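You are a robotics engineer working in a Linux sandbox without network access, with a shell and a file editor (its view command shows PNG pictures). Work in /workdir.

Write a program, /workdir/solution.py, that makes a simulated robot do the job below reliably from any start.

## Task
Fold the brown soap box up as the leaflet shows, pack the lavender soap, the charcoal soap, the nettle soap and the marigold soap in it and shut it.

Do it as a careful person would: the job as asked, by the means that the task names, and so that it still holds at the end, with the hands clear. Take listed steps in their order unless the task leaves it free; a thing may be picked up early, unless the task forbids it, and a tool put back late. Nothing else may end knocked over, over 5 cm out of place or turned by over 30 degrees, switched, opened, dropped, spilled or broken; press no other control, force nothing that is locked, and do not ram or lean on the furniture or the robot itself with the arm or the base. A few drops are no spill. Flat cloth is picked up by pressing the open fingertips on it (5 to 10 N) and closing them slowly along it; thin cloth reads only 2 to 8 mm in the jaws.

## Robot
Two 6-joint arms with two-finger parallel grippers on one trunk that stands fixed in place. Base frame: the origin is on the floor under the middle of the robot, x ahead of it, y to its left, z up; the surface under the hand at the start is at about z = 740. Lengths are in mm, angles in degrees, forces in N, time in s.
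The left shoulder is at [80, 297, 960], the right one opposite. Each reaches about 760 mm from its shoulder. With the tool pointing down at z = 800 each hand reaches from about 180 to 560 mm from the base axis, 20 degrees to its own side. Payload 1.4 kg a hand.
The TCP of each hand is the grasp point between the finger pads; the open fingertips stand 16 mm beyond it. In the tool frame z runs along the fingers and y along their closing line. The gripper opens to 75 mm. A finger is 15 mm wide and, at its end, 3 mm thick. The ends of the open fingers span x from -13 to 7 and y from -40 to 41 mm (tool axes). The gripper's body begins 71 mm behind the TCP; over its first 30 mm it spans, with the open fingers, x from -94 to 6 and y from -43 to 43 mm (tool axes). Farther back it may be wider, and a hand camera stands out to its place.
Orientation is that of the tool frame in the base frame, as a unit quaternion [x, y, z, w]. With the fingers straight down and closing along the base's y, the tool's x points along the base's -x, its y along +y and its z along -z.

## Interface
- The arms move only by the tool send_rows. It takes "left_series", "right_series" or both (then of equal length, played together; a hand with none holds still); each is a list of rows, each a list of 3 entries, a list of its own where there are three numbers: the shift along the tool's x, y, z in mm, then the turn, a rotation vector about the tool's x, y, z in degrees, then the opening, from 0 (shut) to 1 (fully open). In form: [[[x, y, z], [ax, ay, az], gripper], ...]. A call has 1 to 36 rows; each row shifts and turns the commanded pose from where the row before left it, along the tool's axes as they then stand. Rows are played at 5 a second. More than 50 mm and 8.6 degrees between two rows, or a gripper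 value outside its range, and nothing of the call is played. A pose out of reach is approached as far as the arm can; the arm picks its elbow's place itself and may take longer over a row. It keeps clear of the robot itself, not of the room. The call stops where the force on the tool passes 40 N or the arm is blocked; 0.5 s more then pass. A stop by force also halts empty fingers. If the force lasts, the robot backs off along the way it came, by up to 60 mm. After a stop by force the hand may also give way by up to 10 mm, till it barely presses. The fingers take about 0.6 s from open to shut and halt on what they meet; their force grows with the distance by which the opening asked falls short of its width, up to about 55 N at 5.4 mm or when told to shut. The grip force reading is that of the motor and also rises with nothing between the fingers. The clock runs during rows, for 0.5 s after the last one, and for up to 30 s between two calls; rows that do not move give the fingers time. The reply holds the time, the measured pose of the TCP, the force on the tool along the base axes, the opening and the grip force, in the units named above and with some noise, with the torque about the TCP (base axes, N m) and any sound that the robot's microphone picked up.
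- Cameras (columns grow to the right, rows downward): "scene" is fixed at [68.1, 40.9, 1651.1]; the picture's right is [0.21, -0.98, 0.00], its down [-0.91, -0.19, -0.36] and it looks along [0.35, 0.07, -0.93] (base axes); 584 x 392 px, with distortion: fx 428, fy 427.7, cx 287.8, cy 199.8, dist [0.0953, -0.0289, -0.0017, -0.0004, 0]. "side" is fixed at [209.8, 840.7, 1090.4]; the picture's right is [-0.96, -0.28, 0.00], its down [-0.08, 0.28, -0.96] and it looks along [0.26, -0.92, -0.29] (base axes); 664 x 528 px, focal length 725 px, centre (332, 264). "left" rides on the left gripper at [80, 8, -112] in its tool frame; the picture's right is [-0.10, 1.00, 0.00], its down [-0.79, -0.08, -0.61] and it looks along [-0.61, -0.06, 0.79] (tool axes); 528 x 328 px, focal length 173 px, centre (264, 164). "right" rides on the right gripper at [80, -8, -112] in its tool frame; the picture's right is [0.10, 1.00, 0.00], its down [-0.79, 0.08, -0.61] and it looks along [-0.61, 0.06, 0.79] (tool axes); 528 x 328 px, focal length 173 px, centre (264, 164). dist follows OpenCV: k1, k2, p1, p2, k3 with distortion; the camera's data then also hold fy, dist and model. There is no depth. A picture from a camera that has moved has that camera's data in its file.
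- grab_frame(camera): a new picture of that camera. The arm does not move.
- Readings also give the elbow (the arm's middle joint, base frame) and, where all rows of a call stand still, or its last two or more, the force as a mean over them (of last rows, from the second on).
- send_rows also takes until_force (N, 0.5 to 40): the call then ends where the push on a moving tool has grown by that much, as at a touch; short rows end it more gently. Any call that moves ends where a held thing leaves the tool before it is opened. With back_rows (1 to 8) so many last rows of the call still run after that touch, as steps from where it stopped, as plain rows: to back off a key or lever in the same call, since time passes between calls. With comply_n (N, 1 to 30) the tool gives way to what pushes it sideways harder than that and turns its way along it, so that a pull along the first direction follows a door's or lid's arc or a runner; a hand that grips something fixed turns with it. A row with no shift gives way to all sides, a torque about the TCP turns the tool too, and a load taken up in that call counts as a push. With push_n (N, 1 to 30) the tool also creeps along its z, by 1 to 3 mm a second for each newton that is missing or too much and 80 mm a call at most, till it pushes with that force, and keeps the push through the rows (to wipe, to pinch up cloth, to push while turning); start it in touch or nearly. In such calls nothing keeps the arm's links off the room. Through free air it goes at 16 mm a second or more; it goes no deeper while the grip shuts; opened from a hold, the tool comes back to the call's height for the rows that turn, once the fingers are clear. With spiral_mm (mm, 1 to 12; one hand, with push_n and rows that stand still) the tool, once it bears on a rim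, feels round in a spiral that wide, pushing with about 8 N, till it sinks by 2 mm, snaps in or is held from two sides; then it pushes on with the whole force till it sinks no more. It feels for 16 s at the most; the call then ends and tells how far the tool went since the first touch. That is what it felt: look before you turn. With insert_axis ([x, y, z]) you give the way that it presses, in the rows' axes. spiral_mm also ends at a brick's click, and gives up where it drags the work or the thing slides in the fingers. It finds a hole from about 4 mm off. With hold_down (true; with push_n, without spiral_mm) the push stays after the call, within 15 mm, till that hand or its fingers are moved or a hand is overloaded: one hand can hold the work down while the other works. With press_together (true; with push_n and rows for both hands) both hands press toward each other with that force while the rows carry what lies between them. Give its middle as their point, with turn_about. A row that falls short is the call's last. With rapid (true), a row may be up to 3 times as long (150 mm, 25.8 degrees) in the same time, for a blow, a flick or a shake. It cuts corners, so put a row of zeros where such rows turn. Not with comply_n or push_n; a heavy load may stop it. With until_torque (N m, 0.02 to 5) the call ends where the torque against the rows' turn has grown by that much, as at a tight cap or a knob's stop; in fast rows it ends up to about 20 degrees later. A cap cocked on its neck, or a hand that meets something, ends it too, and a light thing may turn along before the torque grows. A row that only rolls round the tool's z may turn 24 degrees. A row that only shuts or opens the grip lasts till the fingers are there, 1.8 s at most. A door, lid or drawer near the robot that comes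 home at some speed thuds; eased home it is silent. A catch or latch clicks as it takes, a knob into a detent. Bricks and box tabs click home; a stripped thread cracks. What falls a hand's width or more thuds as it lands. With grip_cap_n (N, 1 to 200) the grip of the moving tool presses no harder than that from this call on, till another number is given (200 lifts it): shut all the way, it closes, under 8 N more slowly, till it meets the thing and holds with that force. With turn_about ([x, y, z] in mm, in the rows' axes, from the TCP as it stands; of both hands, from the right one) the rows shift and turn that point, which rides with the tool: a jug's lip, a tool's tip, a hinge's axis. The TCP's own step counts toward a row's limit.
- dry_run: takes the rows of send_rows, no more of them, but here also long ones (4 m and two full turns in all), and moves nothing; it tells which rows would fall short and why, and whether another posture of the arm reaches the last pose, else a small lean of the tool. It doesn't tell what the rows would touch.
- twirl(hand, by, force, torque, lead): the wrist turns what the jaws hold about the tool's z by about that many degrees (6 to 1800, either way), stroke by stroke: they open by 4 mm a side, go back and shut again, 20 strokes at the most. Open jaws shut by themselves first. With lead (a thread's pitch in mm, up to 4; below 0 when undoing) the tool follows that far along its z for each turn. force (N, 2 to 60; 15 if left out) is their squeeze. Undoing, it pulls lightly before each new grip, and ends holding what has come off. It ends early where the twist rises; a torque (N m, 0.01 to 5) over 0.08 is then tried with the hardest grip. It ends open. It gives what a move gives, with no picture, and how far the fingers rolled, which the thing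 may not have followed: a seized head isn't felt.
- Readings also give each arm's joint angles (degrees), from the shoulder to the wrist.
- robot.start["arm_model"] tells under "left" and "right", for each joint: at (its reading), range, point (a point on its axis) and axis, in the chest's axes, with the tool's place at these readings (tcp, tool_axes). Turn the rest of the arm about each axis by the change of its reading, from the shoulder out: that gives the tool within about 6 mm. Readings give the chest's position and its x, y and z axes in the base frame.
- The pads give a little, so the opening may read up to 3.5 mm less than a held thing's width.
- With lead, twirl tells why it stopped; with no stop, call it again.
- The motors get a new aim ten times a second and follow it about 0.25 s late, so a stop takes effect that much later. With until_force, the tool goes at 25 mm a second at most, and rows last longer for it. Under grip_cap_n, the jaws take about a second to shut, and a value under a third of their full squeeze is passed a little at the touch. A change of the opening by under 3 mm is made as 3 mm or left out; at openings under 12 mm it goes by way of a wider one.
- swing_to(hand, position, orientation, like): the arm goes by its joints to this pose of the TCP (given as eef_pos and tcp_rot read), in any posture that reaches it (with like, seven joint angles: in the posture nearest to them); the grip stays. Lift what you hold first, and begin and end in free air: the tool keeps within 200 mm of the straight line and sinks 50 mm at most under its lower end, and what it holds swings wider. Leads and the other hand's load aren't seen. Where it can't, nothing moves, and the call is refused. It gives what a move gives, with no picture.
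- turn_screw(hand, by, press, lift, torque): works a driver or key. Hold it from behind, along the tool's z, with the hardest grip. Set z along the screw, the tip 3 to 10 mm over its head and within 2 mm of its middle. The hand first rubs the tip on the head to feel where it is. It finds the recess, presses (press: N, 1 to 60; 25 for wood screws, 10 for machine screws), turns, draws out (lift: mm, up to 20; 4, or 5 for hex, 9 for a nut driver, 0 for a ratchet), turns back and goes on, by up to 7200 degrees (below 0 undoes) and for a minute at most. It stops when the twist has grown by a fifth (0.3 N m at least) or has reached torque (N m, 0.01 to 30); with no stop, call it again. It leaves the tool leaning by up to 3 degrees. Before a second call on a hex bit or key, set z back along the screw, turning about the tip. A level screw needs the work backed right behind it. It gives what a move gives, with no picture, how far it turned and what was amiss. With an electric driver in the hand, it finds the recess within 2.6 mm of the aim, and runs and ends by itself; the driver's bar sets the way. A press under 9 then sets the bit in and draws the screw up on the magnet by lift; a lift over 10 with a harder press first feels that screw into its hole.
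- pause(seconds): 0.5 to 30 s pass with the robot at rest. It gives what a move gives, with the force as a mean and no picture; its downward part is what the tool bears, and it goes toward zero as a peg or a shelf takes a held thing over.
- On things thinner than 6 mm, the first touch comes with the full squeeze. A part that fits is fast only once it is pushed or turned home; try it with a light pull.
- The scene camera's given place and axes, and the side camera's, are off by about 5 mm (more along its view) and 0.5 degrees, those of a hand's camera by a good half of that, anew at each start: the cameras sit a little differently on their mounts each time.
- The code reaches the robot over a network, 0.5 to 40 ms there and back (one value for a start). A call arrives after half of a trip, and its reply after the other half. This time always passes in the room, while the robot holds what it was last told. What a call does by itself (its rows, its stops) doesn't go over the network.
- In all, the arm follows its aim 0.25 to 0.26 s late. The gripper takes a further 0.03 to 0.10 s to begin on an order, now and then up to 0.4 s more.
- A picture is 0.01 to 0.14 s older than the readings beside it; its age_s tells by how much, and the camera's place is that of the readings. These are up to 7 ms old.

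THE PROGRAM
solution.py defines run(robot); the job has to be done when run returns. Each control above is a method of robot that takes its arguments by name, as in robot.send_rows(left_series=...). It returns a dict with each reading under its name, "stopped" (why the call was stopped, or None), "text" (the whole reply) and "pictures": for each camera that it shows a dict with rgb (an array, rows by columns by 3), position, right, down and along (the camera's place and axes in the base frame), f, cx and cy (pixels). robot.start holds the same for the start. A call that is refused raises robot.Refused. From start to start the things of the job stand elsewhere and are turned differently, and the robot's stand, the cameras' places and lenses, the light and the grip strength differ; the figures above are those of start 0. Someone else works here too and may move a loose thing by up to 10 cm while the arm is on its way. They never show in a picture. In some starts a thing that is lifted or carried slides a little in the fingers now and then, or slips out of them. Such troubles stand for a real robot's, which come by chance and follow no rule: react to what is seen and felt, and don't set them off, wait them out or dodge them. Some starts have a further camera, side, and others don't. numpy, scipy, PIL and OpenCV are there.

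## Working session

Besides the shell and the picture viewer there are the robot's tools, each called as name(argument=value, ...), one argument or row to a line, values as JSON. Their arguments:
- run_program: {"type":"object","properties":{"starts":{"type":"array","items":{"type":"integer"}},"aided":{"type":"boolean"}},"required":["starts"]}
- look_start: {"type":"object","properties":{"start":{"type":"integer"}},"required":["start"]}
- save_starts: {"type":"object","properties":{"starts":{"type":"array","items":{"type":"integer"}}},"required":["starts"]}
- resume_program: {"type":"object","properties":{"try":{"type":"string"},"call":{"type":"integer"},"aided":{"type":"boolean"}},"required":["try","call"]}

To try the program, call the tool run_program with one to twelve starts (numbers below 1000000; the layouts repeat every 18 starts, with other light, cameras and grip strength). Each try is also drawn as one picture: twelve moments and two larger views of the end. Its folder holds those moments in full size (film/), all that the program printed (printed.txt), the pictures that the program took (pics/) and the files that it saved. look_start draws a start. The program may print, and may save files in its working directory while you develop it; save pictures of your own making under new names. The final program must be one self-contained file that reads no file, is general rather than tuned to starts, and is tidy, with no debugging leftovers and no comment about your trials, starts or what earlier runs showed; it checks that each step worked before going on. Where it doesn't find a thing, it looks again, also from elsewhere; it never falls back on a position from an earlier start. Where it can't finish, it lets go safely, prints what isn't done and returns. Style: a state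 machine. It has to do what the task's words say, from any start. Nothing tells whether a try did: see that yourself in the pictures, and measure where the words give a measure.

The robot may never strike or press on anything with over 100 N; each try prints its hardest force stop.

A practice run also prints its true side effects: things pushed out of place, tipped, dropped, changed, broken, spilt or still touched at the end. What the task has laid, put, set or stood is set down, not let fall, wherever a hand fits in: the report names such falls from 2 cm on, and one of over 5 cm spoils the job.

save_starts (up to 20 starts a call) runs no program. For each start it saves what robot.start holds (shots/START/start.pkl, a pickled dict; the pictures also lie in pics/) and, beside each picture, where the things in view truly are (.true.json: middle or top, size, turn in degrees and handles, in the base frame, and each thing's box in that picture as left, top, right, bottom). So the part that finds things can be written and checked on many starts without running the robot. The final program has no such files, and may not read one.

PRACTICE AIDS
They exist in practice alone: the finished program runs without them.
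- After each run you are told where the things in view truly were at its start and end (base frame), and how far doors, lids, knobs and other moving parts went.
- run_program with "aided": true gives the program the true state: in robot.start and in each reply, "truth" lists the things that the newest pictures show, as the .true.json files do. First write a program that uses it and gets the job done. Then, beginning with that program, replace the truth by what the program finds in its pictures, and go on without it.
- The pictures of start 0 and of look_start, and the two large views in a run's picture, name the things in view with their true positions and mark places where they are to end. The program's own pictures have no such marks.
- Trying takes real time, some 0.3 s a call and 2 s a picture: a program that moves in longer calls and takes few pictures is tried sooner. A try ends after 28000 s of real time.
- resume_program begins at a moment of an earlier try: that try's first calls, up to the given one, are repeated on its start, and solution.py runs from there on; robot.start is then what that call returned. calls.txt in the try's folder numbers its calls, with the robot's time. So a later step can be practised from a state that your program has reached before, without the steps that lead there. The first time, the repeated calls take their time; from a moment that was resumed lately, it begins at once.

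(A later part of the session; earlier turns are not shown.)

```bash
cd /workdir; cat src/j_main.py; cat src/y_dev.py
```

```text
# ---------------------------------------------------------------- the states
# Each state looks at what is known, does one thing about it and comes round again to check that,
# or names the next state.

def locate_soaps(rig):
    """Finds all four soaps: from above, and where that does not show them, with the hand cameras."""
    found = find_soaps(rig, [rig.overview()])
    for x, y in ((None, None), (400, 230), (470, 120), (330, 120)):
        for arm in rig.arms:
            if len(found) < len(SOAP_NAMES):
                if x:
                    rig.swing({arm: [Aim((x, y * arm.side, TABLE + 190), orient(-25 * arm.side, 35), OPENING)]})
                    rig.rest()
                found = {**find_soaps(rig, [rig.look(arm), rig.overview()]), **found}
                rig.park(arm)
    if len(found) < len(SOAP_NAMES):
        raise Trouble("not all soaps are to be seen")
    rig.soaps = found


def on_station(rig, x):
    """Whether the box stands at x on its lane; if not, clears the way or takes it there."""
    if (abs(rig.box.pose - (x, rig.lane, 0)) < (16, 22, 6)).all():
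        return True
    shift_box(rig, x)
    rig.inspect()
    return False


def surveying(rig):
    survey(rig)
    locate_soaps(rig)
    rig.lane = choose_lane(rig)
    return clearing


def clearing(rig):
    for soap in in_the_way(rig, rig.lane):
        put_aside(rig, soap)
        locate_soaps(rig)
        return clearing
    rig.inspect()
    return turning


def turning(rig):
    if abs(rig.box.heading) <= SKEW:
        return raising_sides
    turn_blank(rig)
    rig.inspect()
    return turning


def raising_sides(rig):
    for arm in rig.arms:
        if rig.box.folds[arm.name + " side"] < 76:
            raise_side(rig, arm)
            rig.inspect()
            return raising_sides
    return folding_back_ears


def folding_back_ears(rig):
    for arm in rig.arms:
        if rig.box.folds[arm.name + " back ear"] < 78:
            if on_station(rig, stations(rig)[0]):
                fold_ear(rig, arm, 1)
                rig.inspect()
            return folding_back_ears
    return easing_back


def easing_back(rig):
    if lid_rise(rig.box) > 26:
        return folding_front_ears
    if lid_rise(rig.box) > 6:
        raise_back(rig)
    else:
        tip_tray(rig)
    rig.inspect()
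    return easing_back


def folding_front_ears(rig):
    for arm in rig.arms:
        if rig.box.folds[arm.name + " front ear"] < 72:
            if on_station(rig, stations(rig)[1]):
                fold_ear(rig, arm, -1)
                rig.inspect()
            return folding_front_ears
    return raising_front


def raising_front(rig):
    if not on_station(rig, stations(rig)[1]):
        return raising_front
    if sum(front_folds(rig.box)) < 38:
        pry_front(rig)
        rig.inspect()
    if sum(front_folds(rig.box)) < 25:
        return raising_front
    knead_front(rig)
    rig.inspect()
    return rolling_front


def rolling_front(rig):
    if front_is_locked(rig.box):
        return seating_front
    front, bend = front_folds(rig.box)
    if front < 29 or bend < 22:
        return raising_front
    if on_station(rig, stations(rig)[1]):
        roll_front(rig)
        rig.inspect()
    return rolling_front


def seating_front(rig):
    seat_front(rig)
    rig.inspect()
    if not front_is_locked(rig.box):
        return rolling_front
    tray = [name for name in PANELS if name.split()[-1] in ("front", "top", "inner", "side", "ear")]
    rig.box.folds.update(dict.fromkeys(tray, 89.5))
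    rig.box.fixed.update(tray)
    return packing


def packing(rig):
    if not on_station(rig, stations(rig)[2]):
        return packing
    locate_soaps(rig)
    loose = [soap for soap in rig.soaps.values() if not is_packed(rig, soap)]
    if not loose:
        return folding_flap
    pack_soap(rig, min(loose, key=lambda soap: np.hypot(soap.x - rig.box.x, soap.y - rig.box.y)))
    rig.inspect()
    return packing


def folding_flap(rig):
    if rig.box.folds["flap"] > 42:
        return folding_wings
    if on_station(rig, stations(rig)[2]):
        fold_flap(rig)
        rig.inspect()
    return folding_flap


def folding_wings(rig):
    for arm in rig.arms:
        if rig.box.folds[arm.name + " wing"] < 45:
            if on_station(rig, stations(rig)[2]):
                fold_wing(rig, arm)
                rig.inspect()
            return folding_wings
    return lowering_lid


def lowering_lid(rig):
    if lid_slope(rig.box) < 32:
        return tucking
    if on_station(rig, stations(rig)[2]):
        lower_lid(rig)
        rig.inspect()
    return lowering_lid


def tucking(rig):
    slope, inside = lid_slope(rig.box), flap_edge(rig.box)[0] > -70 and lid_slope(rig.box) < 13
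    if slope > 32:
        return lowering_lid
    if inside and slope < 3:
        return None
    if inside:
        press_lid(rig)
    elif slope < 17.5:
        lift_lid(rig)
    else:
        tuck_flap(rig)
    rig.inspect()
    return tucking


def recover(rig):
    """After a step has gone wrong: lets go, and looks at what has become of the box."""
    for _ in range(2):
        try:
            rig.let_go()
            if rig.lane is not None:
                rig.inspect()
            return
        except (Trouble, rig.robot.Refused) as trouble:
            print("while letting go:", trouble)


def run(robot):
    rig, state, visits = Rig(robot), surveying, {}
    while state:
        visits[state] = visits.get(state, 0) + 1
        if visits[state] > (14 if state in (clearing, packing) else 8):
            print("Not done: gave up while %s." % state.__name__.replace("_", " "))
            return
        try:
            state = state(rig)
        except (Trouble, robot.Refused) as trouble:
            print("%s: %s" % (state.__name__.replace("_", " "), trouble))
            recover(rig)
    print("The box is folded, packed and shut.")

# ---- dev hooks
import pickle, builtins, copy, time
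np.set_printoptions(suppress=True, linewidth=200, precision=1)
_f = open('out.txt', 'w'); _v = open('verb.txt', 'w')
def note(*a, only=False):
    for f in (_v,) if only else (_f, _v): builtins.print(*[round(float(x), 2) if isinstance(x, (float, np.floating)) else x for x in a], file=f, flush=True)
def print(*a): note('##', *a)
class Abort(BaseException): pass
DEV = dict(truth_box=False, truth_soap=False, stop=None, visits=4, troubles=4, verbose=False, resume=None)
class Spy:
    def __init__(s, robot):
        s.robot = robot; s.start = robot.start; s.Refused = robot.Refused; s.n = 0; s.T = {}; s.when = {}; s.seen = []; s.log = []; s.rig = None; s.tag = ''; s.truth(robot.start)
    def truth(s, r):
        if r.get('truth') is not None and r.get('pictures'):
            s.seen = []
            for t in r['truth']:
                k = t['name'].replace('brown soap box', '').strip() or 'box'; s.T[k] = t; s.seen.append(k); s.when[k] = s.n
    def __getattr__(s, name):
        def call(**kw):
            try: r = getattr(s.robot, name)(**kw)
            finally: s.n += 1
            s.truth(r)
            if name == 'grab_frame':
                c = kw['camera']; p = dict(r['pictures'][c]); p['rgb'] = cv2.imencode('.png', p['rgb'])[1]; g = s.rig
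                s.log.append(dict(n=s.n, cam=c, pic=p, T=dict(s.T), when=dict(s.when), seen=list(s.seen), tag=s.tag, box=dump(g.box), unsure=dict(g.unsure),
                                  arms=dump(g.arms), scene=g.scene, soaps=dump(g.soaps)))
            elif name != 'dry_run':
                extra = [l for l in r['text'].split('\n') if not l.startswith(('t:', 'left_', 'right_', 'chest', 'left joints allow', 'right joints allow', 'stops so far'))]
                if extra or r['stopped']: note('   !', s.n, [l.replace('the commanded pose is now the measured one', '').replace('approached as far as the arm can', '') for l in extra])
            return r
        return call
SAVED = {}; TOLD = {}; SPY = []
def keep(rig, tag):
    spy = rig.robot; d = {k: v for k, v in rig.__dict__.items() if k not in ('robot', 'reply')}
    SAVED[spy.n] = pickle.dumps(dict(n=spy.n, t=rig.reply["t"], T=spy.T, when=spy.when, d=dump(d), state=tag))
def dump(x):
    if isinstance(x, (Arm, Box, Aim, Soap)): return ('@', type(x).__name__, {k: dump(v) for k, v in x.__dict__.items()})
    if isinstance(x, dict): return {k: dump(v) for k, v in x.items()}
    if isinstance(x, list): return [dump(v) for v in x]
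    return copy.deepcopy(x)
def undump(x):
    if isinstance(x, tuple) and len(x) == 3 and isinstance(x[0], str) and x[0] == '@':
        o = object.__new__(globals()[x[1]]); o.__dict__.update(undump(x[2]))
    if isinstance(x, tuple) and len(x) == 3 and isinstance(x[0], str) and x[0] == '@':
        if x[1] == 'Soap' and not hasattr(o, 'size'): o.size = FLAT
        if x[1] == 'Box' and not hasattr(o, 'fixed'):
            o.fixed = {'base'}
            if front_is_locked(o) and o.folds['flap'] > 30:
                tray = [name for name in PANELS if name.split()[-1] in ("front", "top", "inner", "side", "ear")]; o.folds.update(dict.fromkeys(tray, 89.5)); o.fixed.update(tray)
        return o
    if isinstance(x, dict): return {k: undump(v) for k, v in x.items()}
    if isinstance(x, list): return [undump(v) for v in x]
    return x
def begin(robot, resume=None):
    spy = Spy(robot); SPY[:] = [spy]
    if not resume: spy.rig = Rig(spy); return spy.rig, surveying
    if isinstance(resume, list):
        def far(r):
            d = undump(pickle.loads(pickle.load(open('/workdir/runs/%s/keep.pkl' % r[0], 'rb'))[r[1]])['d'])
            return sum(np.linalg.norm(a.motor_pose[0] - robot.start[a.name + '_eef_pos']) for a in d['arms']) + abs(pickle.loads(pickle.load(open('/workdir/runs/%s/keep.pkl' % r[0], 'rb'))[r[1]]).get('t', robot.start['t']) - robot.start['t'])
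        resume = min(resume, key=far); note('resume', resume, far(resume))
    SAVED.update({n: v for n, v in pickle.load(open('/workdir/runs/%s/keep.pkl' % resume[0], 'rb')).items() if n <= resume[1]})
    k = pickle.loads(SAVED[resume[1]]); rig = object.__new__(Rig); rig.__dict__.update(undump(k['d']))
    rig.left, rig.right = rig.arms; rig.robot = spy; rig.reply = robot.start; spy.n = k['n']; spy.T = k['T']; spy.when = k['when']; spy.rig = rig
    return rig, globals()[{'folding_front': 'raising_front'}.get(k['state'], k['state'])]
def finish(rig):
    pickle.dump(rig.robot.log, open('log.pkl', 'wb')); pickle.dump(SAVED, open('keep.pkl', 'wb'))
ints = lambda v: ','.join('%d' % round(x) for x in v)
def say(rig, arm, tag='', only=False):
    a = arm.aim; R1 = arm.pose[1]; b = rig.box; Q = yaw(-b.heading)
    note(' ', arm.name[0], rig.robot.n, ints(b.local(a.place)), ints(Q @ a.force) if a.force.any() else '', 'tip', ints(b.local(arm.point(a.point))), 'rot', ints(Q @ unrot(R1 @ a.R.T)), 'F', ints(Q @ arm.force), 'w%.1f' % arm.width, tag, only=only)
short = lambda k: ''.join(w[0] for w in k.split()).upper() if k != 'flap' else 'FL'
def angles(rig, *cams):
    seen = set(); T = rig.robot.T
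    for c in cams: rig.picture(c); seen |= set(rig.robot.seen)
    if 'box' not in T: return ''
    b = T['box']
    now = {short(k): '%.0f' % T[k]['now'] for k in sorted(seen) if 'now' in T[k]}
    if 'box' in seen: now['box'] = '%d,%d,%d/%d/%d' % (*b['centre'], wrap(b['yaw'] + 90), b['tilt'])
    out = ' '.join('%s=%s' % (k, v) for k, v in now.items() if v != TOLD.get(k, '0') and (v != '-0' or k in TOLD)); TOLD.update(now)
    return '[' + out + ']'
TNAME = {'front': 'front wall', 'top': 'wall top', 'inner': 'inner wall', 'back': 'back wall', 'lid': 'lid', 'flap': 'lid flap', 'left wing': 'left lid wing', 'right wing': 'right lid wing'}
def tpose(T):
    b = T['box']; return vec(b['centre'][0], b['centre'][1], wrap(b['yaw'] + 90))
def tback(T):
    l = T['lid']; p = tpose(T)
    return float(bearing((vec(*l['centre'][:2]) - p[:2]) @ vec(cos(p[2]), sin(p[2])) - END_U, l['centre'][2] - 741.3) - bearing(39.3 + 68.8 * cos(l['now']), 68.8 * sin(l['now'])))
def warp(off, x, y, h):
    a, b = off; d = b[2] - a[2]; return (*(b[:2] + yaw(d)[:2, :2] @ (vec(x, y) - a[:2])), wrap(h + d))
def tbox(T, off=None, when=None):
    box = Box(*(warp(off, *tpose(T)) if off else tpose(T)))
    for k in PANELS:
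        t = T.get(TNAME.get(k, k))
        if t and 'now' in t: box.folds[k] = t['now']
    if when and 'lid' in T and when.get('back wall', -9) < when['lid'] - 6: box.folds['back'] = tback(T)
    return box
def tell(box, old=None):
    return '%.0f,%.0f,%.0f ' % tuple(box.pose) + ' '.join('%s=%.0f' % (short(k), v) for k, v in box.folds.items() if abs(v - (old.folds[k] if old else 0)) > 3.5)
def overlay(view, box, scale=2, colour=(0, 255, 0)):
    im = cv2.resize(np.ascontiguousarray(view.picture['rgb'][..., ::-1]), None, fx=scale, fy=scale, interpolation=cv2.INTER_CUBIC)
    return wire(im, view, box, scale, colour)
def wire(im, view, box, scale, colour):
    F = box.frames()
    for k, (_, o, _, _) in PANELS.items():
        R, t = F[k]; P = np.c_[o, np.full(len(o), CARD / 2)] @ R.T + t
        if (view.local(P)[:, 2] > 10).all():
            cv2.polylines(im, [np.int32(((view.project(P) + .5) * scale - .5) * 16)], True, colour, 1, cv2.LINE_AA, 4)
    return im
def tsoap(rig, name):
    t = rig.robot.T[name + ' soap']; x, y, h = warp(rig.off, *t['centre'][:2], t['yaw'])
    return Soap(name, x, y, h, CARD if t['centre'][2] > 753.5 else 0.0)

def patch(rig):
    G = globals(); spy = rig.robot; real = {k: G.get(k) for k in ('survey', 'track', 'find_soaps', 'fit_soap')}; last = [None]
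    def survey_(rig):
        real['survey'](rig); note('survey', tell(rig.box), 'edge', rig.edge, 'room', np.round(rig.room), 'stations', np.round(stations(rig)))
        if 'box' in spy.T: rig.off = tpose(spy.T), rig.box.pose; note('off', rig.off[1] - rig.off[0])
    def track_(box, views, unsure):
        try:
            if not DEV['truth_box']: return real['track'](box, views, unsure)
            t = tbox(spy.T, rig.off, spy.when); box.x, box.y, box.heading = t.pose; box.folds.update(t.folds)
        finally:
            if 'box' in spy.T:
                t = tbox(spy.T, rig.off, spy.when); fresh = [k for k in PANELS if spy.when.get(TNAME.get(k, k), -9) > spy.n - 4]
                for k in PANELS:
                    if k not in fresh: t.folds[k] = box.folds[k] if abs(box.folds[k] - t.folds[k]) > 14 else t.folds[k]
                e = box.pose - t.pose; d = {k: box.folds[k] - v for k, v in t.folds.items()}; d['top'] += d.pop('inner')
                err = (ints(e) + ' ' if (abs(e) > (3.5, 3.5, 1.8)).any() else '') + ' '.join('%s%+.0f' % (short(k), v) for k, v in d.items() if abs(v) > 12.5 and not (front_is_locked(t) and front_is_locked(box) and ('ear' in k or k == 'top')))
                note('   T', tell(t, last[0]), 'tilt %d' % spy.T['box']['tilt'] if spy.T['box']['tilt'] else '', 'ERR ' + err if err else ''); last[0] = t
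            else: note('   B', tell(box, last[0])); last[0] = copy.deepcopy(box)
    def find_soaps_(rig, views):
        if DEV['truth_soap']: return {n: tsoap(rig, n) for n in SOAP_NAMES if spy.when.get(n + ' soap', -9) > spy.n - len(views)}
        return real['find_soaps'](rig, views)
    def fit_soap_(rig, view, soap):
        if not DEV['truth_soap']: return real['fit_soap'](rig, view, soap)
        s = tsoap(rig, soap.name); s.heading = soap.heading + wrap(s.heading - soap.heading, 180); return s
    G.update(survey=survey_, track=track_, find_soaps=find_soaps_, fit_soap=fit_soap_)
    def traced(name):
        f = G[name]
        def g(rig, *a, **k):
            note(' >', name, spy.n, *[x.name if hasattr(x, 'name') else np.round(x) if isinstance(x, float) else '' if isinstance(x, tuple) else x for x in a]); spy.tag = name
            if name == 'carry_soap': p = a[1]; note('     ', p[0].name, '(%.0f,%.0f,%.0f)' % (a[0].x, a[0].y, a[0].heading), '->(%.0f,%.0f)' % (p[1].x, p[1].y), p[2:])
            try: f(rig, *a, **k); spy.tag = ''
            except Trouble:
                for arm in rig.arms: say(rig, arm)
                if DEV.get('snap', True):
                    for c in ('left', 'right', 'side' if 'side' in spy.start['pictures'] else 'scene'): rig.picture(c)
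                spy.tag = ''; raise
        G[name] = g
    for n in ('turn_blank shift_box raise_side fold_ear tip_tray raise_back pry_front knead_front draw_soap roll_front seat_front carry_soap fold_flap fold_wing lower_lid lift_lid tuck_flap press_lid').split(): traced(n)
    play = Rig.play
    def play_(self, plans, *a, **o):
        play(self, plans, *a, **o)
        v = DEV['verbose'] or {}
        for arm in plans:
            if not spy.tag or not self.box: continue
            c = v[spy.tag](arm, len(plans)) if spy.tag in v else ()
            say(self, arm, angles(self, *c) if c else '', only=True)
    Rig.play = play_

def run(robot):
    rig, state = begin(robot, DEV['resume']); patch(rig); visits = {}; troubles = 0; t0 = time.time()
    try:
        while state:
            name = state.__name__
            visits[name] = visits.get(name, 0) + 1; keep(rig, name)
            if name == DEV['stop']: break
            if visits[name] > DEV['visits'] + {'clearing': 4, 'packing': 6, 'turning': 2, 'raising_sides': 4, 'folding_back_ears': 2, 'folding_front_ears': 2, 'raising_front': 2, 'rolling_front': 2, 'folding_wings': 2}.get(name, 0): note('GAVE UP', name); return
            try: state = state(rig)
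            except (Trouble, robot.Refused) as trouble:
                note('## TROUBLE', rig.robot.n, name, str(trouble)[:60]); troubles += 1
                if troubles > DEV['troubles']: return
                recover(rig)
        note('END', rig.robot.n, 't', rig.reply['t'], 'real', time.time() - t0, 'clicks', rig.clicks)
    except Abort: note('ABORT')
    finally: finish(rig)
```

```bash
cd /workdir; cat src/a_geom.py src/b_arm.py src/e_rig.py
```

```text
import copy
import re

import cv2
import numpy as np
from scipy.ndimage import map_coordinates
from scipy.optimize import least_squares
from scipy.spatial.transform import Rotation

TABLE = 740.0
UP = np.array([0.0, 0.0, 1.0])


class Trouble(Exception):
    """A step did not work."""


# ---------------------------------------------------------------- geometry

def vec(*values):
    return np.array(values, float)


def sin(degrees):
    return np.sin(np.radians(degrees))


def cos(degrees):
    return np.cos(np.radians(degrees))


def bearing(x, y):
    return np.degrees(np.arctan2(y, x))


def wrap(degrees, period=360.0):
    return (degrees + period / 2) % period - period / 2


def rot(degrees):
    """The matrix of a rotation vector."""
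    return cv2.Rodrigues(np.radians(np.array(degrees, float)))[0]


def unrot(matrix):
    return Rotation.from_matrix(matrix).as_rotvec(degrees=True)


def yaw(degrees):
    return rot([0, 0, degrees])


def orient(heading, pitch=0.0, roll=0.0):
    """Tool pointing down, its slanted side (-x) toward the heading.

    The fingertips lead along the heading by pitch, and to its left by roll.
    """
    return yaw(heading) @ rot([0, -pitch, 0]) @ rot([roll, 0, 0]) @ np.diag([-1.0, 1.0, -1.0])


UPPER_ARM, FOREARM, WRIST = 264.0, vec(-60, 0, 245), 74.0
HAND = vec(44, 0, 166.3)
JOINT_LOW = vec(-148, -88, 20, -88, 2, -118)
JOINT_HIGH = vec(173, 118, 175, 88, 178, 118)
JOINT_STIFFNESS = vec(78, 78, 78, 11, 11, 11)  # N m per radian


def shoulder(side):
    """side is 1 for the left arm and -1 for the right one."""
    return vec(60, 300 * side, 960)


def chain(side, q):
    """The joints' places and axes, and the tool's rotation."""
    R = yaw(-side * q[0])
    places, axes = [shoulder(side), shoulder(side) + R @ [20, 0, 0]], [-side * UP]
    for angle, link in zip(q[1:4], (UP * UPPER_ARM, FOREARM, UP * WRIST)):
        axes.append(R[:, 1])
        R = R @ rot([0, angle, 0])
        places.append(places[-1] + R @ link)
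    axes.append(-side * R[:, 0])
    R = R @ rot([side * (90 - q[4]), 0, 0]) @ yaw(-side * q[5])
    return np.array(places + places[-1:]), np.array(axes + [-side * R[:, 2]]), R


def forward(side, q):
    """Joint angles to the pose of the TCP."""
    places, _, R = chain(side, q)
    return places[-1] + R @ HAND, R


def lead(side, q, point, force):
    """How far the soft joints' command must lead for a point of the tool to exert a force."""
    places, axes, R = chain(side, q)
    levers = (places[-1] + R @ (HAND + point) - places) / 1000
    return np.degrees((np.cross(levers, force) * axes).sum(1) / JOINT_STIFFNESS)


def inverse(side, p, R):
    """Joint angles for a pose of the TCP; the elbow is straight where it is too far."""
    w = p - R @ HAND - shoulder(side)
    swing = bearing(w[0], w[1])
    Q = yaw(-swing) @ R
    z = Q[:, 2]
    dip = bearing(z[0], -z[2])
    out, up = np.hypot(w[0], w[1]) - 20 - WRIST * cos(dip), w[2] + WRIST * sin(dip)
    a, b = UPPER_ARM, np.linalg.norm(FOREARM)
    c = np.clip(np.hypot(out, up), 30, a + b - 1e-6)
    q2 = 90 - bearing(out, up) - np.degrees(np.arccos((a * a + c * c - b * b) / (2 * a * c)))
    q3 = 180 - np.degrees(np.arccos((a * a + b * b - c * c) / (2 * a * b))) + bearing(FOREARM[2], -FOREARM[0])
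    x = vec(-sin(dip), 0, -cos(dip))
    spin = bearing(Q[:, 0] @ x, Q[:, 0] @ np.cross(z, x))
    lean = np.degrees(np.arcsin(np.clip(z[1], -1, 1)))
    return vec(-side * swing, q2, q3, dip + 90 - q2 - q3, 90 + side * lean, -side * spin)


def slack(q):
    """Degrees left to the nearest joint stop."""
    return min((q - JOINT_LOW).min(), (JOINT_HIGH - q).min())


# ---------------------------------------------------------------- arms

OPENING = 75.0
TIP = 16.0
ELBOW_BEND = 50.0  # with a straighter elbow the force readings are poor
MOST_LEAD = 86.0  # a command that leads the tool by more counts as blocked
SHELF = 148.0  # x of the robot's own front
HAND_HULL = np.array([(0, 41, 16), (0, -41, 16), (6, 62, -60), (6, -62, -60), (-94, 43, -71), (-94, -43, -71),
                      (100, 0, -112)], float)


class Aim:
    """A waypoint: where a point of the tool is to be, how the tool is turned, and what it exerts there."""

    def __init__(self, place, R, gap=None, point=(0, 0, TIP), force=(0, 0, 0)):
        self.place, self.R, self.gap = np.array(place, float), R, gap
        self.point, self.force = np.array(point, float), np.array(force, float)
        self.trim = np.zeros(6)

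    @property
    def tcp(self):
        return self.place - self.R @ self.point

    def toward(self, other, t):
        here = self.tcp + self.R @ other.point
        aim = Aim(here + (other.place - here) * t, self.R @ rot(unrot(self.R.T @ other.R) * t), other.gap,
                  other.point, self.force + (other.force - self.force) * t)
        return aim.trimmed(self.trim + (other.trim - self.trim) * t)

    def trimmed(self, trim):
        """The same waypoint with the joints' commands offset."""
        aim = Aim(self.place, self.R, self.gap, self.point, self.force)
        aim.trim = trim
        return aim

    def shifted(self, by, gap=None, force=(0, 0, 0)):
        return Aim(self.place + by, self.R, gap, self.point, force)


class Arm:
    """One arm. Poses are true ones: the errors of the readings are taken out."""

    def __init__(self, name, reply):
        self.name = name
        self.side = 1 if name == "left" else -1
        self.joint_error = np.zeros(6)
        self.base_error = np.zeros(3)
        self.read(reply)
        self.gap = OPENING
        self.sent = self.motor_pose
        self.trail = []  # the commanded poses of the last call
        self.aim = Aim(*self.pose, point=(0, 0, 0))
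        picture = reply["pictures"][name]
        p, R = self.motor_pose
        self.eye = R.T @ (np.array(picture["position"]) - p), R.T @ camera_axes(picture)
        self.eye_shift = np.zeros(3)
        self.eye_turn = np.zeros(3)

    def read(self, reply):
        self.motor_pose = (np.array(reply[self.name + "_eef_pos"], float),
                           Rotation.from_quat(reply[self.name + "_tcp_rot"]).as_matrix())
        self.width = reply[self.name + "_width"]
        self.force = np.array(reply[self.name + "_force"], float)

    def true(self, motor_pose):
        p, R = forward(self.side, inverse(self.side, *motor_pose) + self.joint_error)
        return p + self.base_error, R

    def joints(self, p, R):
        return inverse(self.side, p - self.base_error, R) - self.joint_error

    @property
    def pose(self):
        return self.true(self.motor_pose)

    def target(self, aim):
        """Joint angles for a waypoint; far from the shoulder the tool leans, as little as will do."""
        out = aim.place - shoulder(self.side)
        axis = np.cross(out, UP) / np.hypot(out[0], out[1])

        def leaning(lean):
            R = rot(axis * lean) @ aim.R
            q = self.joints(aim.place - R @ aim.point, R)
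            return q, q[3] < JOINT_HIGH[3] - 7 and q[2] > ELBOW_BEND

        low = next((lean for lean in range(0, 70, 4) if leaning(lean)[1]), 70) - 4
        if low < 0:
            return leaning(0)[0]
        for step in (2, 1, 0.5, 0.25, 0.125):
            low += step * (not leaning(low + step)[1])
        return leaning(low + 0.125)[0]

    def command(self, aim):
        q = self.target(aim)
        if not aim.force.any():
            return q + aim.trim
        ahead = lead(self.side, q, aim.point, aim.force)
        far = np.linalg.norm(forward(self.side, q + ahead)[0] - forward(self.side, q)[0])
        return q + ahead * min(1.0, MOST_LEAD / far) + aim.trim

    def point(self, on_tool):
        p, R = self.pose
        return p + R @ on_tool

    def corrected(self, limit):
        """The trim that takes up what the arm lags behind its aim, worth a push of limit N at the most."""
        aim = self.aim
        trim = aim.trim + self.target(aim) - inverse(self.side, *self.motor_pose)
        return trim * min(1.0, limit / (np.abs(trim / vec(0.4, 0.4, 0.3, 1.3, 1.0, 0.5)).max() + 1e-9))

    def miss(self):
        return np.linalg.norm(self.point(self.aim.point) - self.aim.place)

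    def clear(self, q):
        """Whether the hand keeps off the robot's own front with these joint angles."""
        p, R = forward(self.side, q)
        hull = p + HAND_HULL @ R.T
        return ((hull[:, 0] > SHELF + 27) | (hull[:, 2] > 852)).all()

    def stride(self, joints, step, turn):
        """The number of rows that a run of joint angles needs."""
        poses = [forward(self.side, q) for q in joints]
        load = max(max(np.linalg.norm(b[0] - a[0]) / step, np.linalg.norm(unrot(a[1].T @ b[1])) / turn)
                   for a, b in zip(poses, poses[1:]))
        return max(1, int(np.ceil(load * (len(poses) - 1))))

    def rows(self, way, step=40.0, turn=8.0):
        """Rows along straight lines through the waypoints."""
        rows, gap = [], self.gap
        for aim in way:
            gap = gap if aim.gap is None else aim.gap
            count = self.stride([self.command(self.aim.toward(aim, t)) for t in np.linspace(0, 1, 5)], step, turn)
            rows += [(self.command(self.aim.toward(aim, t)), gap) for t in np.arange(1, count + 1) / count]
            self.aim = aim
        return rows

    def swing_rows(self, way):
        """Rows through the waypoints that move the joints evenly, for free air."""
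        rows, q, gap = [], inverse(self.side, *self.sent), self.gap
        for aim in way:
            gap = gap if aim.gap is None else aim.gap
            end = np.clip(self.command(aim), JOINT_LOW + 1, JOINT_HIGH - 1)
            count = self.stride(np.linspace(q, end, 7), 45, 8)
            rows += [(joints, gap) for joints in np.linspace(q, end, count + 1)[1:]]
            q, self.aim = end, aim
        return rows

    def series(self, rows):
        """The rows as send_rows takes them; the arm notes them as sent."""
        series, self.trail = [], []
        for q, self.gap in rows:
            p, R = forward(self.side, np.clip(q, JOINT_LOW + 0.5, JOINT_HIGH - 0.5))
            p0, R0 = self.sent
            shift, spin = R0.T @ (p - p0), unrot(R0.T @ R)
            shift *= min(1.0, 49.5 / (np.linalg.norm(shift) + 1e-9))
            spin *= min(1.0, 8.5 / (np.linalg.norm(spin) + 1e-9))
            series.append([shift.tolist(), spin.tolist(), float(np.clip(self.gap / OPENING, 0, 1))])
            self.sent = p0 + R0 @ shift, R0 @ rot(spin)
            self.trail.append(self.sent)
        return series

    def camera(self, picture):
        """True place and axes of the hand camera for one of its pictures."""
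        R = camera_axes(picture) @ self.eye[1].T
        p, R = self.true((np.array(picture["position"]) - R @ self.eye[0], R))
        return p + R @ (self.eye[0] + self.eye_shift), R @ rot(self.eye_turn) @ self.eye[1]



# ---------------------------------------------------------------- the robot

class Rig:
    """Both arms, the cameras and what is known about the table."""

    def __init__(self, robot):
        self.robot = robot
        self.left, self.right = self.arms = [Arm(name, robot.start) for name in ("left", "right")]
        self.reply = robot.start
        self.clicks = 0
        self.laden = None  # the arm that holds a soap
        self.box = None
        self.unsure = {}  # the folds that have been worked on since the last look, with their ranges
        self.scene = None  # where the fixed camera truly is
        self.edge = None  # x of the table's near edge
        self.room = None  # the range of x that the flat blank may take up
        self.lane = None  # y of the line that the box is worked on
        self.soaps = {}

    def other(self, arm):
        return self.right if arm is self.left else self.left

    def nearer(self, y):
        return self.left if y > 0 else self.right

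    def take(self, reply):
        self.reply = reply
        self.clicks += sum(line.count("click") for line in reply["text"].split("\n") if line.startswith("heard"))
        for arm in self.arms:
            arm.read(reply)

    def send(self, series, options):
        """One call. Card that springs out of the fingers is no trouble: then it gives the row that it stopped in."""
        self.take(self.robot.send_rows(**{arm.name + "_series": rows for arm, rows in series.items()}, **options))
        stopped, short = self.reply["stopped"], re.search(r"out of reach.*?row (\d+)", self.reply["text"])
        for arm in self.arms:
            if stopped:
                arm.sent = arm.motor_pose
            elif short and arm in series:
                arm.sent = arm.trail[min(int(short[1]), len(arm.trail)) - 1]
        if stopped and "left the tool" in stopped and not self.laden:
            return int(re.search(r"\d+", stopped)[0])
        if stopped or short:
            raise Trouble(stopped or "a pose is out of reach")
        return 0

    def allows(self, arm, *way):
        """Whether the robot finds that the arm can swing through the waypoints from where it is."""
        ghost = copy.copy(arm)
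        series = ghost.series(ghost.swing_rows(way)[:36])
        return "every row is in reach" in self.robot.dry_run(**{arm.name + "_series": series})["text"]

    def play(self, plans, again=3, **options):
        """Plays rows for one arm or both; it is trouble if they do not all run."""
        count = max(len(rows) for rows in plans.values())
        plans = {arm: rows + rows[-1:] * (count - len(rows)) for arm, rows in plans.items()}
        for first in range(0, count, 36):
            row = self.send({arm: arm.series(rows[first:first + 36]) for arm, rows in plans.items()}, options)
            if row and not again:
                raise Trouble("the card keeps slipping")
            if row:
                left = {arm: plans[arm][first + row - 1:] if arm in plans else arm.rows([arm.aim]) for arm in self.arms}
                return self.play({arm: rows[:1] * 2 + rows for arm, rows in left.items()}, again - 1, **options)

    def move(self, arm, *way, step=20.0, turn=8.0, **options):
        self.play({arm: arm.rows(way, step, turn)}, **options)

    def together(self, way, step=20.0):
        """Moves both arms through the waypoints that way(arm) gives."""
        self.play({arm: arm.rows(way(arm), step) for arm in self.arms})

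    def trace(self, ways, limit, step=15.0):
        """Goes through waypoints one call each, leaning on the soft joints by up to limit N."""
        for aims in zip(*ways.values()):
            self.play({arm: arm.rows([aim.trimmed(arm.corrected(limit))], step) for arm, aim in zip(ways, aims)})

    def settle(self, *arms, within=2.0):
        """Takes up what the arms fall short of their aims in free air."""
        for _ in range(3):
            ways = {arm: [arm.aim] for arm in arms if arm.miss() > within}
            if ways:
                self.trace(ways, 4.0)

    def grip(self, gap, *arms, **options):
        """Opens or shuts the fingers and waits for them."""
        for arm in arms:
            arm.gap = gap
        if self.send(dict.fromkeys(arms, [[[0, 0, 0], [0, 0, 0], gap / OPENING]] * 2), options):
            self.play({arm: arm.rows([arm.aim]) * 3 for arm in self.arms})

    def pinch(self, *arms, **options):
        """Shuts the fingers on card."""
        self.grip(0, *arms, **options)
        if not all(0.7 < arm.width < 14 for arm in arms):
            raise Trouble("no card between the fingers")

    def swing(self, ways):
        self.play({arm: arm.swing_rows(way) for arm, way in ways.items()})

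    def rest(self, seconds=0.5):
        self.take(self.robot.pause(seconds=seconds))

    def lift(self, *arms, height=130.0):
        """Eases off, rises straight up over the walls, and goes on up away from the other hand."""
        def way(arm):
            z = arm.aim.place[2] - TABLE
            rises = (0, 0), (0, 10), (0, max(20, 58 - z)), (35 * arm.side, max(30, height - z))
            return [arm.aim.shifted(vec(0, aside, rise)) for aside, rise in rises]

        self.play({arm: arm.rows(way(arm), 25) for arm in arms})

    def aside(self, arm):
        return Aim((290, 330 * arm.side, 915), orient(0, 10), OPENING)

    def park(self, *arms):
        self.swing({arm: [self.aside(arm)] for arm in arms or self.arms})

    def nudge(self, steps, gaps, **options):
        """Shifts hands in the base frame from wherever their commands are, whatever comes of it."""
        series = {arm.name + "_series": [[(arm.motor_pose[1].T @ step).tolist(), [0, 0, 0], gaps[arm] / OPENING]
                                         for step in steps[arm]] for arm in steps}
        self.take(self.robot.send_rows(**series, **options))

    def relax(self):
        """Takes the commands back to where the hands are, so that they lean on nothing."""
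        rows = {arm: arm.swing_rows([Aim(*arm.pose, point=(0, 0, 0))]) for arm in self.arms}
        try:
            self.play(rows, again=0)
        except Trouble:
            self.rest()

    def let_go(self):
        """From wherever the hands are: opens them, gets them up and brings their commands back in step."""
        def height(arm):
            return arm.point(vec(0, 0, TIP))[2] - TABLE

        self.relax()
        arm, self.laden = self.laden, None
        if arm and arm.width > 20:
            self.nudge({arm: [-5 * UP] * int(np.clip(height(arm) / 5 - 1, 1, 30))}, {arm: 0}, until_force=7)
        gaps = {arm: min(OPENING, arm.width + 14 * (arm.width > 0.7)) for arm in self.arms}
        self.nudge(dict.fromkeys(self.arms, [0 * UP] * 2), gaps, grip_cap_n=200)
        for attempt in range(10):
            low = sorted((arm for arm in self.arms if height(arm) < 120), key=height, reverse=True)
            if not low:
                break
            movers = low[attempt // 3 % len(low):][:1] if attempt % 3 == 0 or attempt == 1 else self.arms
            gaps.update({arm: OPENING for arm in movers if attempt and gaps[arm] > 1})
            self.nudge({arm: [vec(0, arm.side * (2 if height(arm) < 48 else 12), 14 * (height(arm) < 170))] * 4
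                        for arm in movers}, gaps)
        else:
            raise Trouble("a hand does not come free")
        for arm in sorted(self.arms, key=lambda arm: -arm.side * arm.pose[0][1]):
            aim = self.aside(arm)
            p, R = forward(arm.side, arm.command(aim))
            self.take(self.robot.swing_to(hand=arm.name, position=p.tolist(),
                                          orientation=Rotation.from_matrix(R).as_quat().tolist()))
            if self.reply["stopped"]:
                raise Trouble(self.reply["stopped"])
            arm.sent, arm.aim, arm.gap = (p, R), aim, gaps[arm]

    def picture(self, name):
        return self.robot.grab_frame(camera=name)["pictures"][name]

    def look(self, arm):
        picture = self.picture(arm.name)
        return View(picture, arm.camera(picture))

    def overview(self):
        return View(self.picture("scene"), self.scene)

    def on_box(self, place, heading=0.0, pitch=0.0, roll=0.0, gap=None, point=(0, 0, TIP), force=(0, 0, 0)):
        """A waypoint given in the box frame."""
        box = self.box
        return Aim(box.at(place), orient(box.heading + heading, pitch, roll), gap, point, yaw(box.heading) @ force)

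    def on_panel(self, name, folds, place, R, gap=None, force=(0, 0, 0)):
        """A waypoint given on a panel as it lies in the flat blank, with the box folded so."""
        turn, shift = self.box.frames(folds)[name]
        return Aim(turn @ place + shift, turn @ R, gap, force=yaw(self.box.heading) @ force)

    def fingertip(self, arm):
        """Where the middle between the fingertips is in the box frame."""
        return self.box.local(arm.point(vec(0, 0, TIP)))

    def lookout(self, arm):
        box = self.box
        place = np.clip(box.x, 320, 430), np.clip(box.y, -90, 90) + 125 * arm.side, TABLE + 140
        return Aim(place, orient(-85 * arm.side, 28), OPENING)

    def inspect(self):
        """Looks at the box from both sides and learns its place and folds anew."""
        for _ in range(2):
            before = self.box.pose
            self.swing({arm: [self.lookout(arm)] for arm in self.arms})
            self.rest()
            views = [self.look(arm) for arm in self.arms]
            self.park()
            track(self.box, views + [self.overview()], self.unsure)
            if np.linalg.norm(self.box.pose - before) < 60:
                break
        self.unsure = {}
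```

```bash
cd /workdir; cat src/c_view.py; cat tc.py; cat ts.py; cat lab.py; cat sub.py; cat e.py
```

```text
# ---------------------------------------------------------------- pictures

def camera_axes(picture):
    axes = np.column_stack([picture[key] for key in ("right", "down", "along")])
    return Rotation.from_matrix(axes).as_matrix()


class View:
    """A picture, its camera, and its colours relative to the bare table's."""

    def __init__(self, picture, place=None):
        self.picture = picture
        self.position, self.axes = place or (np.array(picture["position"], float), camera_axes(picture))
        rgb = cv2.GaussianBlur(np.asarray(picture["rgb"], np.float32), (0, 0), 0.6) + 4
        self.height, self.width = rgb.shape[:2]
        grey = rgb.mean(2)
        warm = np.log(rgb[..., 0] / rgb[..., 2])
        green = np.log(rgb[..., 1] / np.sqrt(rgb[..., 0] * rgb[..., 2]))
        bright = grey > np.percentile(grey, 50)
        counts, edges = np.histogram(warm[bright], np.arange(-0.5, 1.5, 0.02))
        counts = counts * (edges[:-1] < np.percentile(warm[bright], 45))
        table = bright & (abs(warm - edges[np.convolve(counts, np.ones(5), "same").argmax()] - 0.01) < 0.08)
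        self.grey = grey / np.median(grey[table])
        self.warm = warm - np.median(warm[table])
        self.green = green - np.median(green[table])

    def local(self, points):
        return (np.asarray(points, float) - self.position) @ self.axes

    def pixels(self, local):
        """Pixels of points given in the camera's axes."""
        c = self.picture
        depth = np.maximum(local[..., 2], 1.0)
        x, y = local[..., 0] / depth, local[..., 1] / depth
        if c.get("dist") is not None:
            k1, k2, p1, p2, k3 = c["dist"]
            r2 = np.minimum(x * x + y * y, 1.5)
            gain = 1 + k1 * r2 + k2 * r2 ** 2 + k3 * r2 ** 3
            x, y = (x * gain + 2 * p1 * x * y + p2 * (r2 + 2 * x * x),
                    y * gain + p1 * (r2 + 2 * y * y) + 2 * p2 * x * y)
        return np.stack([c["f"] * x + c["cx"], c.get("fy", c["f"]) * y + c["cy"]], -1)

    def project(self, points):
        return self.pixels(self.local(points))

    def shows(self, pixels, border=3):
        x, y = pixels[..., 0], pixels[..., 1]
        return (x > border) & (x < self.width - 1 - border) & (y > border) & (y < self.height - 1 - border)

    def plan(self, image, xs, ys, z):
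        """An image laid out on the level z: rows go along x, columns along y."""
        points = np.stack(np.broadcast_arrays(xs[:, None], ys[None], z), -1)
        pixels = self.project(points).astype(np.float32)
        return cv2.remap(image.astype(np.float32), pixels[..., 0], pixels[..., 1], cv2.INTER_LINEAR)

    def cardness(self):
        """1 on card, -1 on what is plainly something else, 0 where it is too dark to tell."""
        card = np.clip((self.warm - 0.28) / 0.1, -1, 1)
        card = np.minimum(card, np.clip((1.05 - self.warm) / 0.1, -1, 1))
        card = np.minimum(card, np.clip((0.22 - abs(self.green)) / 0.05, -1, 1))
        return card * (self.grey > 0.33)


def sample(image, pixels):
    return map_coordinates(image, [pixels[..., 1], pixels[..., 0]], order=1, mode="nearest")


def peak(strength, places):
    """Place and height of each row's strongest response, between the samples."""
    best = strength.argmax(1)
    near = np.clip(best[:, None] + np.arange(-2, 3), 0, len(places) - 1)
    weight = np.take_along_axis(strength, near, 1).clip(1e-6) ** 2
    return (weight * places[near]).sum(1) / weight.sum(1), strength.max(1)


def normals(view, points, along, outward):
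    """Pixels of edge points, and the edges' outward normals in the picture."""
    pixels = view.project(points)
    run = view.project(points + along) - pixels
    normal = np.column_stack([-run[:, 1], run[:, 0]]) / (np.linalg.norm(run, axis=1)[:, None] + 1e-9)
    return pixels, normal * np.sign(((view.project(points + outward) - pixels) * normal).sum(1))[:, None]


# Outlines of an open finger in the tool frame: two ends, and the way out of the finger.
FINGER_EDGES = [((-7.8, 37.5, 11.2), (-20.3, 37.5, -4.8), (0, -1, 0)),
                ((-20.3, 37.5, -4.8), (-33.6, 37.5, -26.8), (0, -1, 0)),
                ((8, 40.3, 11.2), (8, 43.5, -6.8), (0, 1, 0)),
                ((8, 43.5, -9.8), (8, 56.4, -40.8), (0, 1, 0))]


def find_eye_shift(arm, pictures):
    """How far the hand camera sits off its given place, from the open fingers' outline."""
    edges = np.array([np.array(edge) * [1, sign, 1] for edge in FINGER_EDGES for sign in (1, -1)])
    a, b, outward = np.repeat(edges, 9, 0).transpose(1, 0, 2)
    points = a + (b - a) * np.tile(np.linspace(0.1, 0.9, 9), len(edges))[:, None]
    view = View(pictures[0], arm.eye)
    grey = np.mean([View(picture).grey for picture in pictures], 0)
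    shift = np.zeros(3)
    for reach in (14, 10, 6, 4, 3):
        pixels, normal = normals(view, points - shift, (b - a) / 50, outward)
        steps = np.arange(-reach - 1, reach + 1.1, 0.5)
        line = sample(grey, pixels[:, None] + normal[:, None] * steps[:, None])
        rise = line[:, 4:] - line[:, :-4]
        rough = peak(rise / (line[:, :-4] + 0.15), steps[2:-2])[0]
        found = pixels + normal * peak(rise * (abs(steps[2:-2] - rough[:, None]) < 2.2), steps[2:-2])[0][:, None]
        shift = least_squares(lambda s: ((view.project(points - s) - found) * normal).sum(1), shift,
                              loss="cauchy", f_scale=max(0.4, reach / 6)).x
    return shift

from lab import *
RUNS={0:'073_start0',1:'081_start19',2:'087_start38',3:'073_start3',4:'087_start22',5:'087_start41',6:'081_start24',7:'087_start43',8:'087_start44',9:'073_start9',10:'087_start28',11:'087_start47',12:'087_start30',13:'087_start49',14:'073_start14',15:'081_start33',16:'087_start52',17:'073_start17'}
def load(run):
    K=pickle.load(open('runs/%s/keep.pkl'%run,'rb'))
    n=min(k for k in K if pickle.loads(K[k])['state']=='clearing')
    rig=object.__new__(Rig); rig.__dict__.update(state(run,n)); rig.left,rig.right=rig.arms
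    e=[e for e in log(run) if e['cam']=='scene' and e['n']<=n][-1]
    rig.overview=lambda: View(e['pic'],rig.scene); rig.allows=lambda *a: True; rig.T=e['T']
    return rig
def px(P): return np.int32(np.c_[(520-np.asarray(P)[:,1]),(800-np.asarray(P)[:,0])]/2.5)
if __name__=='__main__':
  ims=[]
  for l in [int(a) for a in sys.argv[1:]] or range(18):
    rig=load(RUNS[l]); v=rig.overview(); rig.lane=choose_lane(rig)
    xs,ys=np.arange(800,100,-2.5),np.arange(520,-520,-2.5)
    im=np.uint8(np.dstack([v.plan(v.picture['rgb'][...,c],xs,ys,TABLE) for c in (2,1,0)])).copy()
    def shade(mask,col):
        m=cv2.resize(np.uint8(mask[::-1,::-1]),(im.shape[1],im.shape[0]),interpolation=0)
        cv2.drawContours(im,cv2.findContours(m,cv2.RETR_LIST,cv2.CHAIN_APPROX_SIMPLE)[0],-1,col,1)
    shade(needed_table(rig,rig.lane),(0,0,255)); out=[]
    if hasattr(rig,'fixtures') or 'find_fixtures' in globals():
        find_fixtures(rig); shade(rig.fixtures,(255,0,255))
    def carry(rig,soap,plan):
        g=plan[1]; cv2.polylines(im,[px(g.outline())],True,(255,0,0),1); cv2.line(im,*map(tuple,px([(soap.x,soap.y),(g.x,g.y)]).tolist()),(255,0,0),1)
        out.append('%s %s (%.0f,%.0f,%.0f)->(%.0f,%.0f,%.0f)%s'%(soap.name[:3],plan[0].name[0],soap.x,soap.y,soap.heading,g.x,g.y,g.heading,plan[2:])); rig.soaps[soap.name]=g
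    def draw(rig,soap,*a): out.append('DRAW %s (%.0f,%.0f,%.0f)'%(soap.name,soap.x,soap.y,soap.heading)); del rig.soaps[soap.name]
    put_aside.__globals__.update(carry_soap=carry,draw_soap=draw)
    for _ in range(5):
        w=in_the_way(rig,rig.lane)
        if w: put_aside(rig,w[0])
    rig.box=Box(stations(rig)[2],rig.lane,0); n=len(out); rig.box.fixed.add('front')
    for _ in range(7):
        loose=[s for s in rig.soaps.values() if not is_packed(rig,s)]
        if loose: pack_soap(rig,min(loose,key=lambda soap: np.hypot(soap.x - rig.box.x, soap.y - rig.box.y)))
    print(l,'lane',rig.lane,out[:n],'|',[o for o in out[n:] if 'DRAW' in o or ',90)(' not in o or not o.endswith(' 0)')])
    cv2.putText(im,str(l),(5,20),0,0.7,(0,255,255),2); ims.append(im)
  mont(ims,'v/a.png',5 if len(ims)>6 else 3,1.0)
from lab import *
import dev,time
def test(v,T,box,tag,off=None,edge=150):
    xs, ys = np.arange(edge, 790, 3.0), np.arange(-520, 520, 3.0); o=[]
    for n in SOAP_NAMES:
        sc,s=see_soap(v,n,xs,ys,box); t=T.get(n+' soap')
        if s is None: o.append('%s -'%n[0]); continue
        if not t: o.append('%s %.2f ?'%(n[0],sc)); continue
        x,y,h=warp(off,*t['centre'][:2],t['yaw']) if off else (*t['centre'][:2],t['yaw'])
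        e=vec(s.x-x,s.y-y,wrap(s.heading-h,180))
        o.append('%s %.2f '%(n[0],sc)+('FALSE(%d,%d)'%(s.x,s.y) if np.hypot(*e[:2])>25 else ints(e)))
    print(tag,' | '.join(o))
if __name__=='__main__':
  for a in sys.argv[1:]:
    if a=='shots':
        for s in range(18):
            d,T=dev.load(s); v=View(d['pictures']['scene']); b=T['brown soap box']; box=Box(*b['centre'][:2],wrap(b['yaw']+90)); ok=place_camera(v,box,False); test(v,T,box,'%d %s'%(s,'' if ok else 'nocal'))
    else:
        K=pickle.load(open('/workdir/runs/%s/keep.pkl'%a,'rb')); d=undump(pickle.loads(K[max(K)])['d']); L=log(a)
        for i,e in enumerate(L):
            if not e['box'] or e['scene'] is None: continue
            if e['cam']=='scene' and L[i-1]['n']!=e['n']-2: v=View(e['pic'],e['scene'])
            elif e['cam'] in('left','right') and e['tag']=='carry_soap' and min(abs(x['n']-e['n']) for x in L if x is not e)>1: v=View(e['pic'],undump(e['arms'])[e['cam']=='right'].camera(e['pic']))
            else: continue
            test(v,e['T'],undump(e['box']),'%s %d %s'%(a,e['n'],e['cam']),d.get('off'),d['edge'])
import pickle,glob,sys
from mont import mont
exec(''.join(open(f).read() for f in sorted(glob.glob('/workdir/src/[a-y]_*.py'))).replace("open('out.txt', 'w')","__import__('sys').stdout"))
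print=builtins.print
def state(run,n):
    K=pickle.loads(pickle.load(open('/workdir/runs/%s/keep.pkl'%run,'rb'))[n]);return undump(K['d'])
def log(run):
    L=pickle.load(open('/workdir/runs/%s/log.pkl'%run,'rb'))
    for e in L:
        if e['pic']['rgb'].ndim<3: e['pic']['rgb']=cv2.imdecode(e['pic']['rgb'],1)
    return L
def show(run,ns,cols=3,scale=1.0,crop=None):
    L=[e for e in log(run) if e['n'] in ns]; print([(e['n'],e['cam']) for e in L]); ims=[]
    for e in L:
        im=np.ascontiguousarray(e['pic']['rgb'][...,::-1])
        if e['cam']=='side' and e['box']:
            v=View(e['pic']); c=v.project(undump(e['box']).at([0,0,50])); x0=int(np.clip(c[0]-200,0,264)); y0=int(np.clip(c[1]-150,0,280)); im=cv2.resize(im[y0:y0+248,x0:x0+400],(528,328),interpolation=cv2.INTER_CUBIC)
        ims.append(im)
    mont(ims,'/workdir/v/a.png',cols,scale)
def sub(f,a,b,c=1):
    f=f if '/' in f else [__import__('glob').glob('/workdir/src/%s*.py'%f)][0][0]
    s=open(f).read(); assert a in s,(f,a); open(f,'w').write(s.replace(a,b,c))
def subdef(f,name,new,until=None):
    f=__import__('glob').glob('/workdir/src/%s*.py'%f)[0]
    s=open(f).read(); i=s.index('def %s('%name); ind=s[s.rfind('\n',0,i)+1:i]; i-=len(ind)
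    import re
    m=re.search(r'\n\n+(?=%s\S)'%(' {0,%d}'%len(ind)),s[i:]); j=i+m.start() if m else len(s)-1
    open(f,'w').write(s[:i]+new.strip('\n')+s[j:])
def run(robot):
    rig = Rig(robot)
    def long_rows(arm, aims):
        out=[]; p0,R0=arm.motor_pose
        for aim in aims:
            p,R=forward(arm.side, arm.command(aim))
            out.append([(R0.T@(p-p0)).tolist(), unrot(R0.T@R).tolist(), 0.0]); p0,R0=p,R
        return out
    for x,y in ((390,0),(390,20),(390,70),(450,0),(450,70)):
        rig.box=Box(x,y,0); arm=rig.left; h=rig.right; s=1
        for pitch in (8,18,28):
            line=[]
            for head,hp,lean,v in ((0,3,35,64),(0,3,45,64),(0,3,35,78),(0,3,45,78),(0,15,35,64),(-25,3,35,64),(25,3,35,64),(90,30,0,64),(60,30,15,64)):
                a=rig.on_box((-71,42,20),-90,pitch,-4,0,force=(3,0,-21))
                def b(z,f=0): return rig.on_box((-70,-v,z),head,hp,lean,0,force=(0,0,-f))
                r=robot.dry_run(left_series=long_rows(arm,[a.shifted(vec(0,100,80)),a,a,a,a]), right_series=long_rows(h,[b(58).shifted(vec(50,-150,80)),b(58).shifted(vec(50,-150,80)),b(58),b(42),b(42,30)]))['text']
                m=re.findall(r'row (\d): ([^;]*); short by (\d+)',r)
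                line.append('ok' if 'every row is in reach' in r else '/'.join('%s%s%s'%(i,w.split()[-1][0],d) for i,w,d in m[:1]) or r[:80])
            note(x,y,pitch,line)
```

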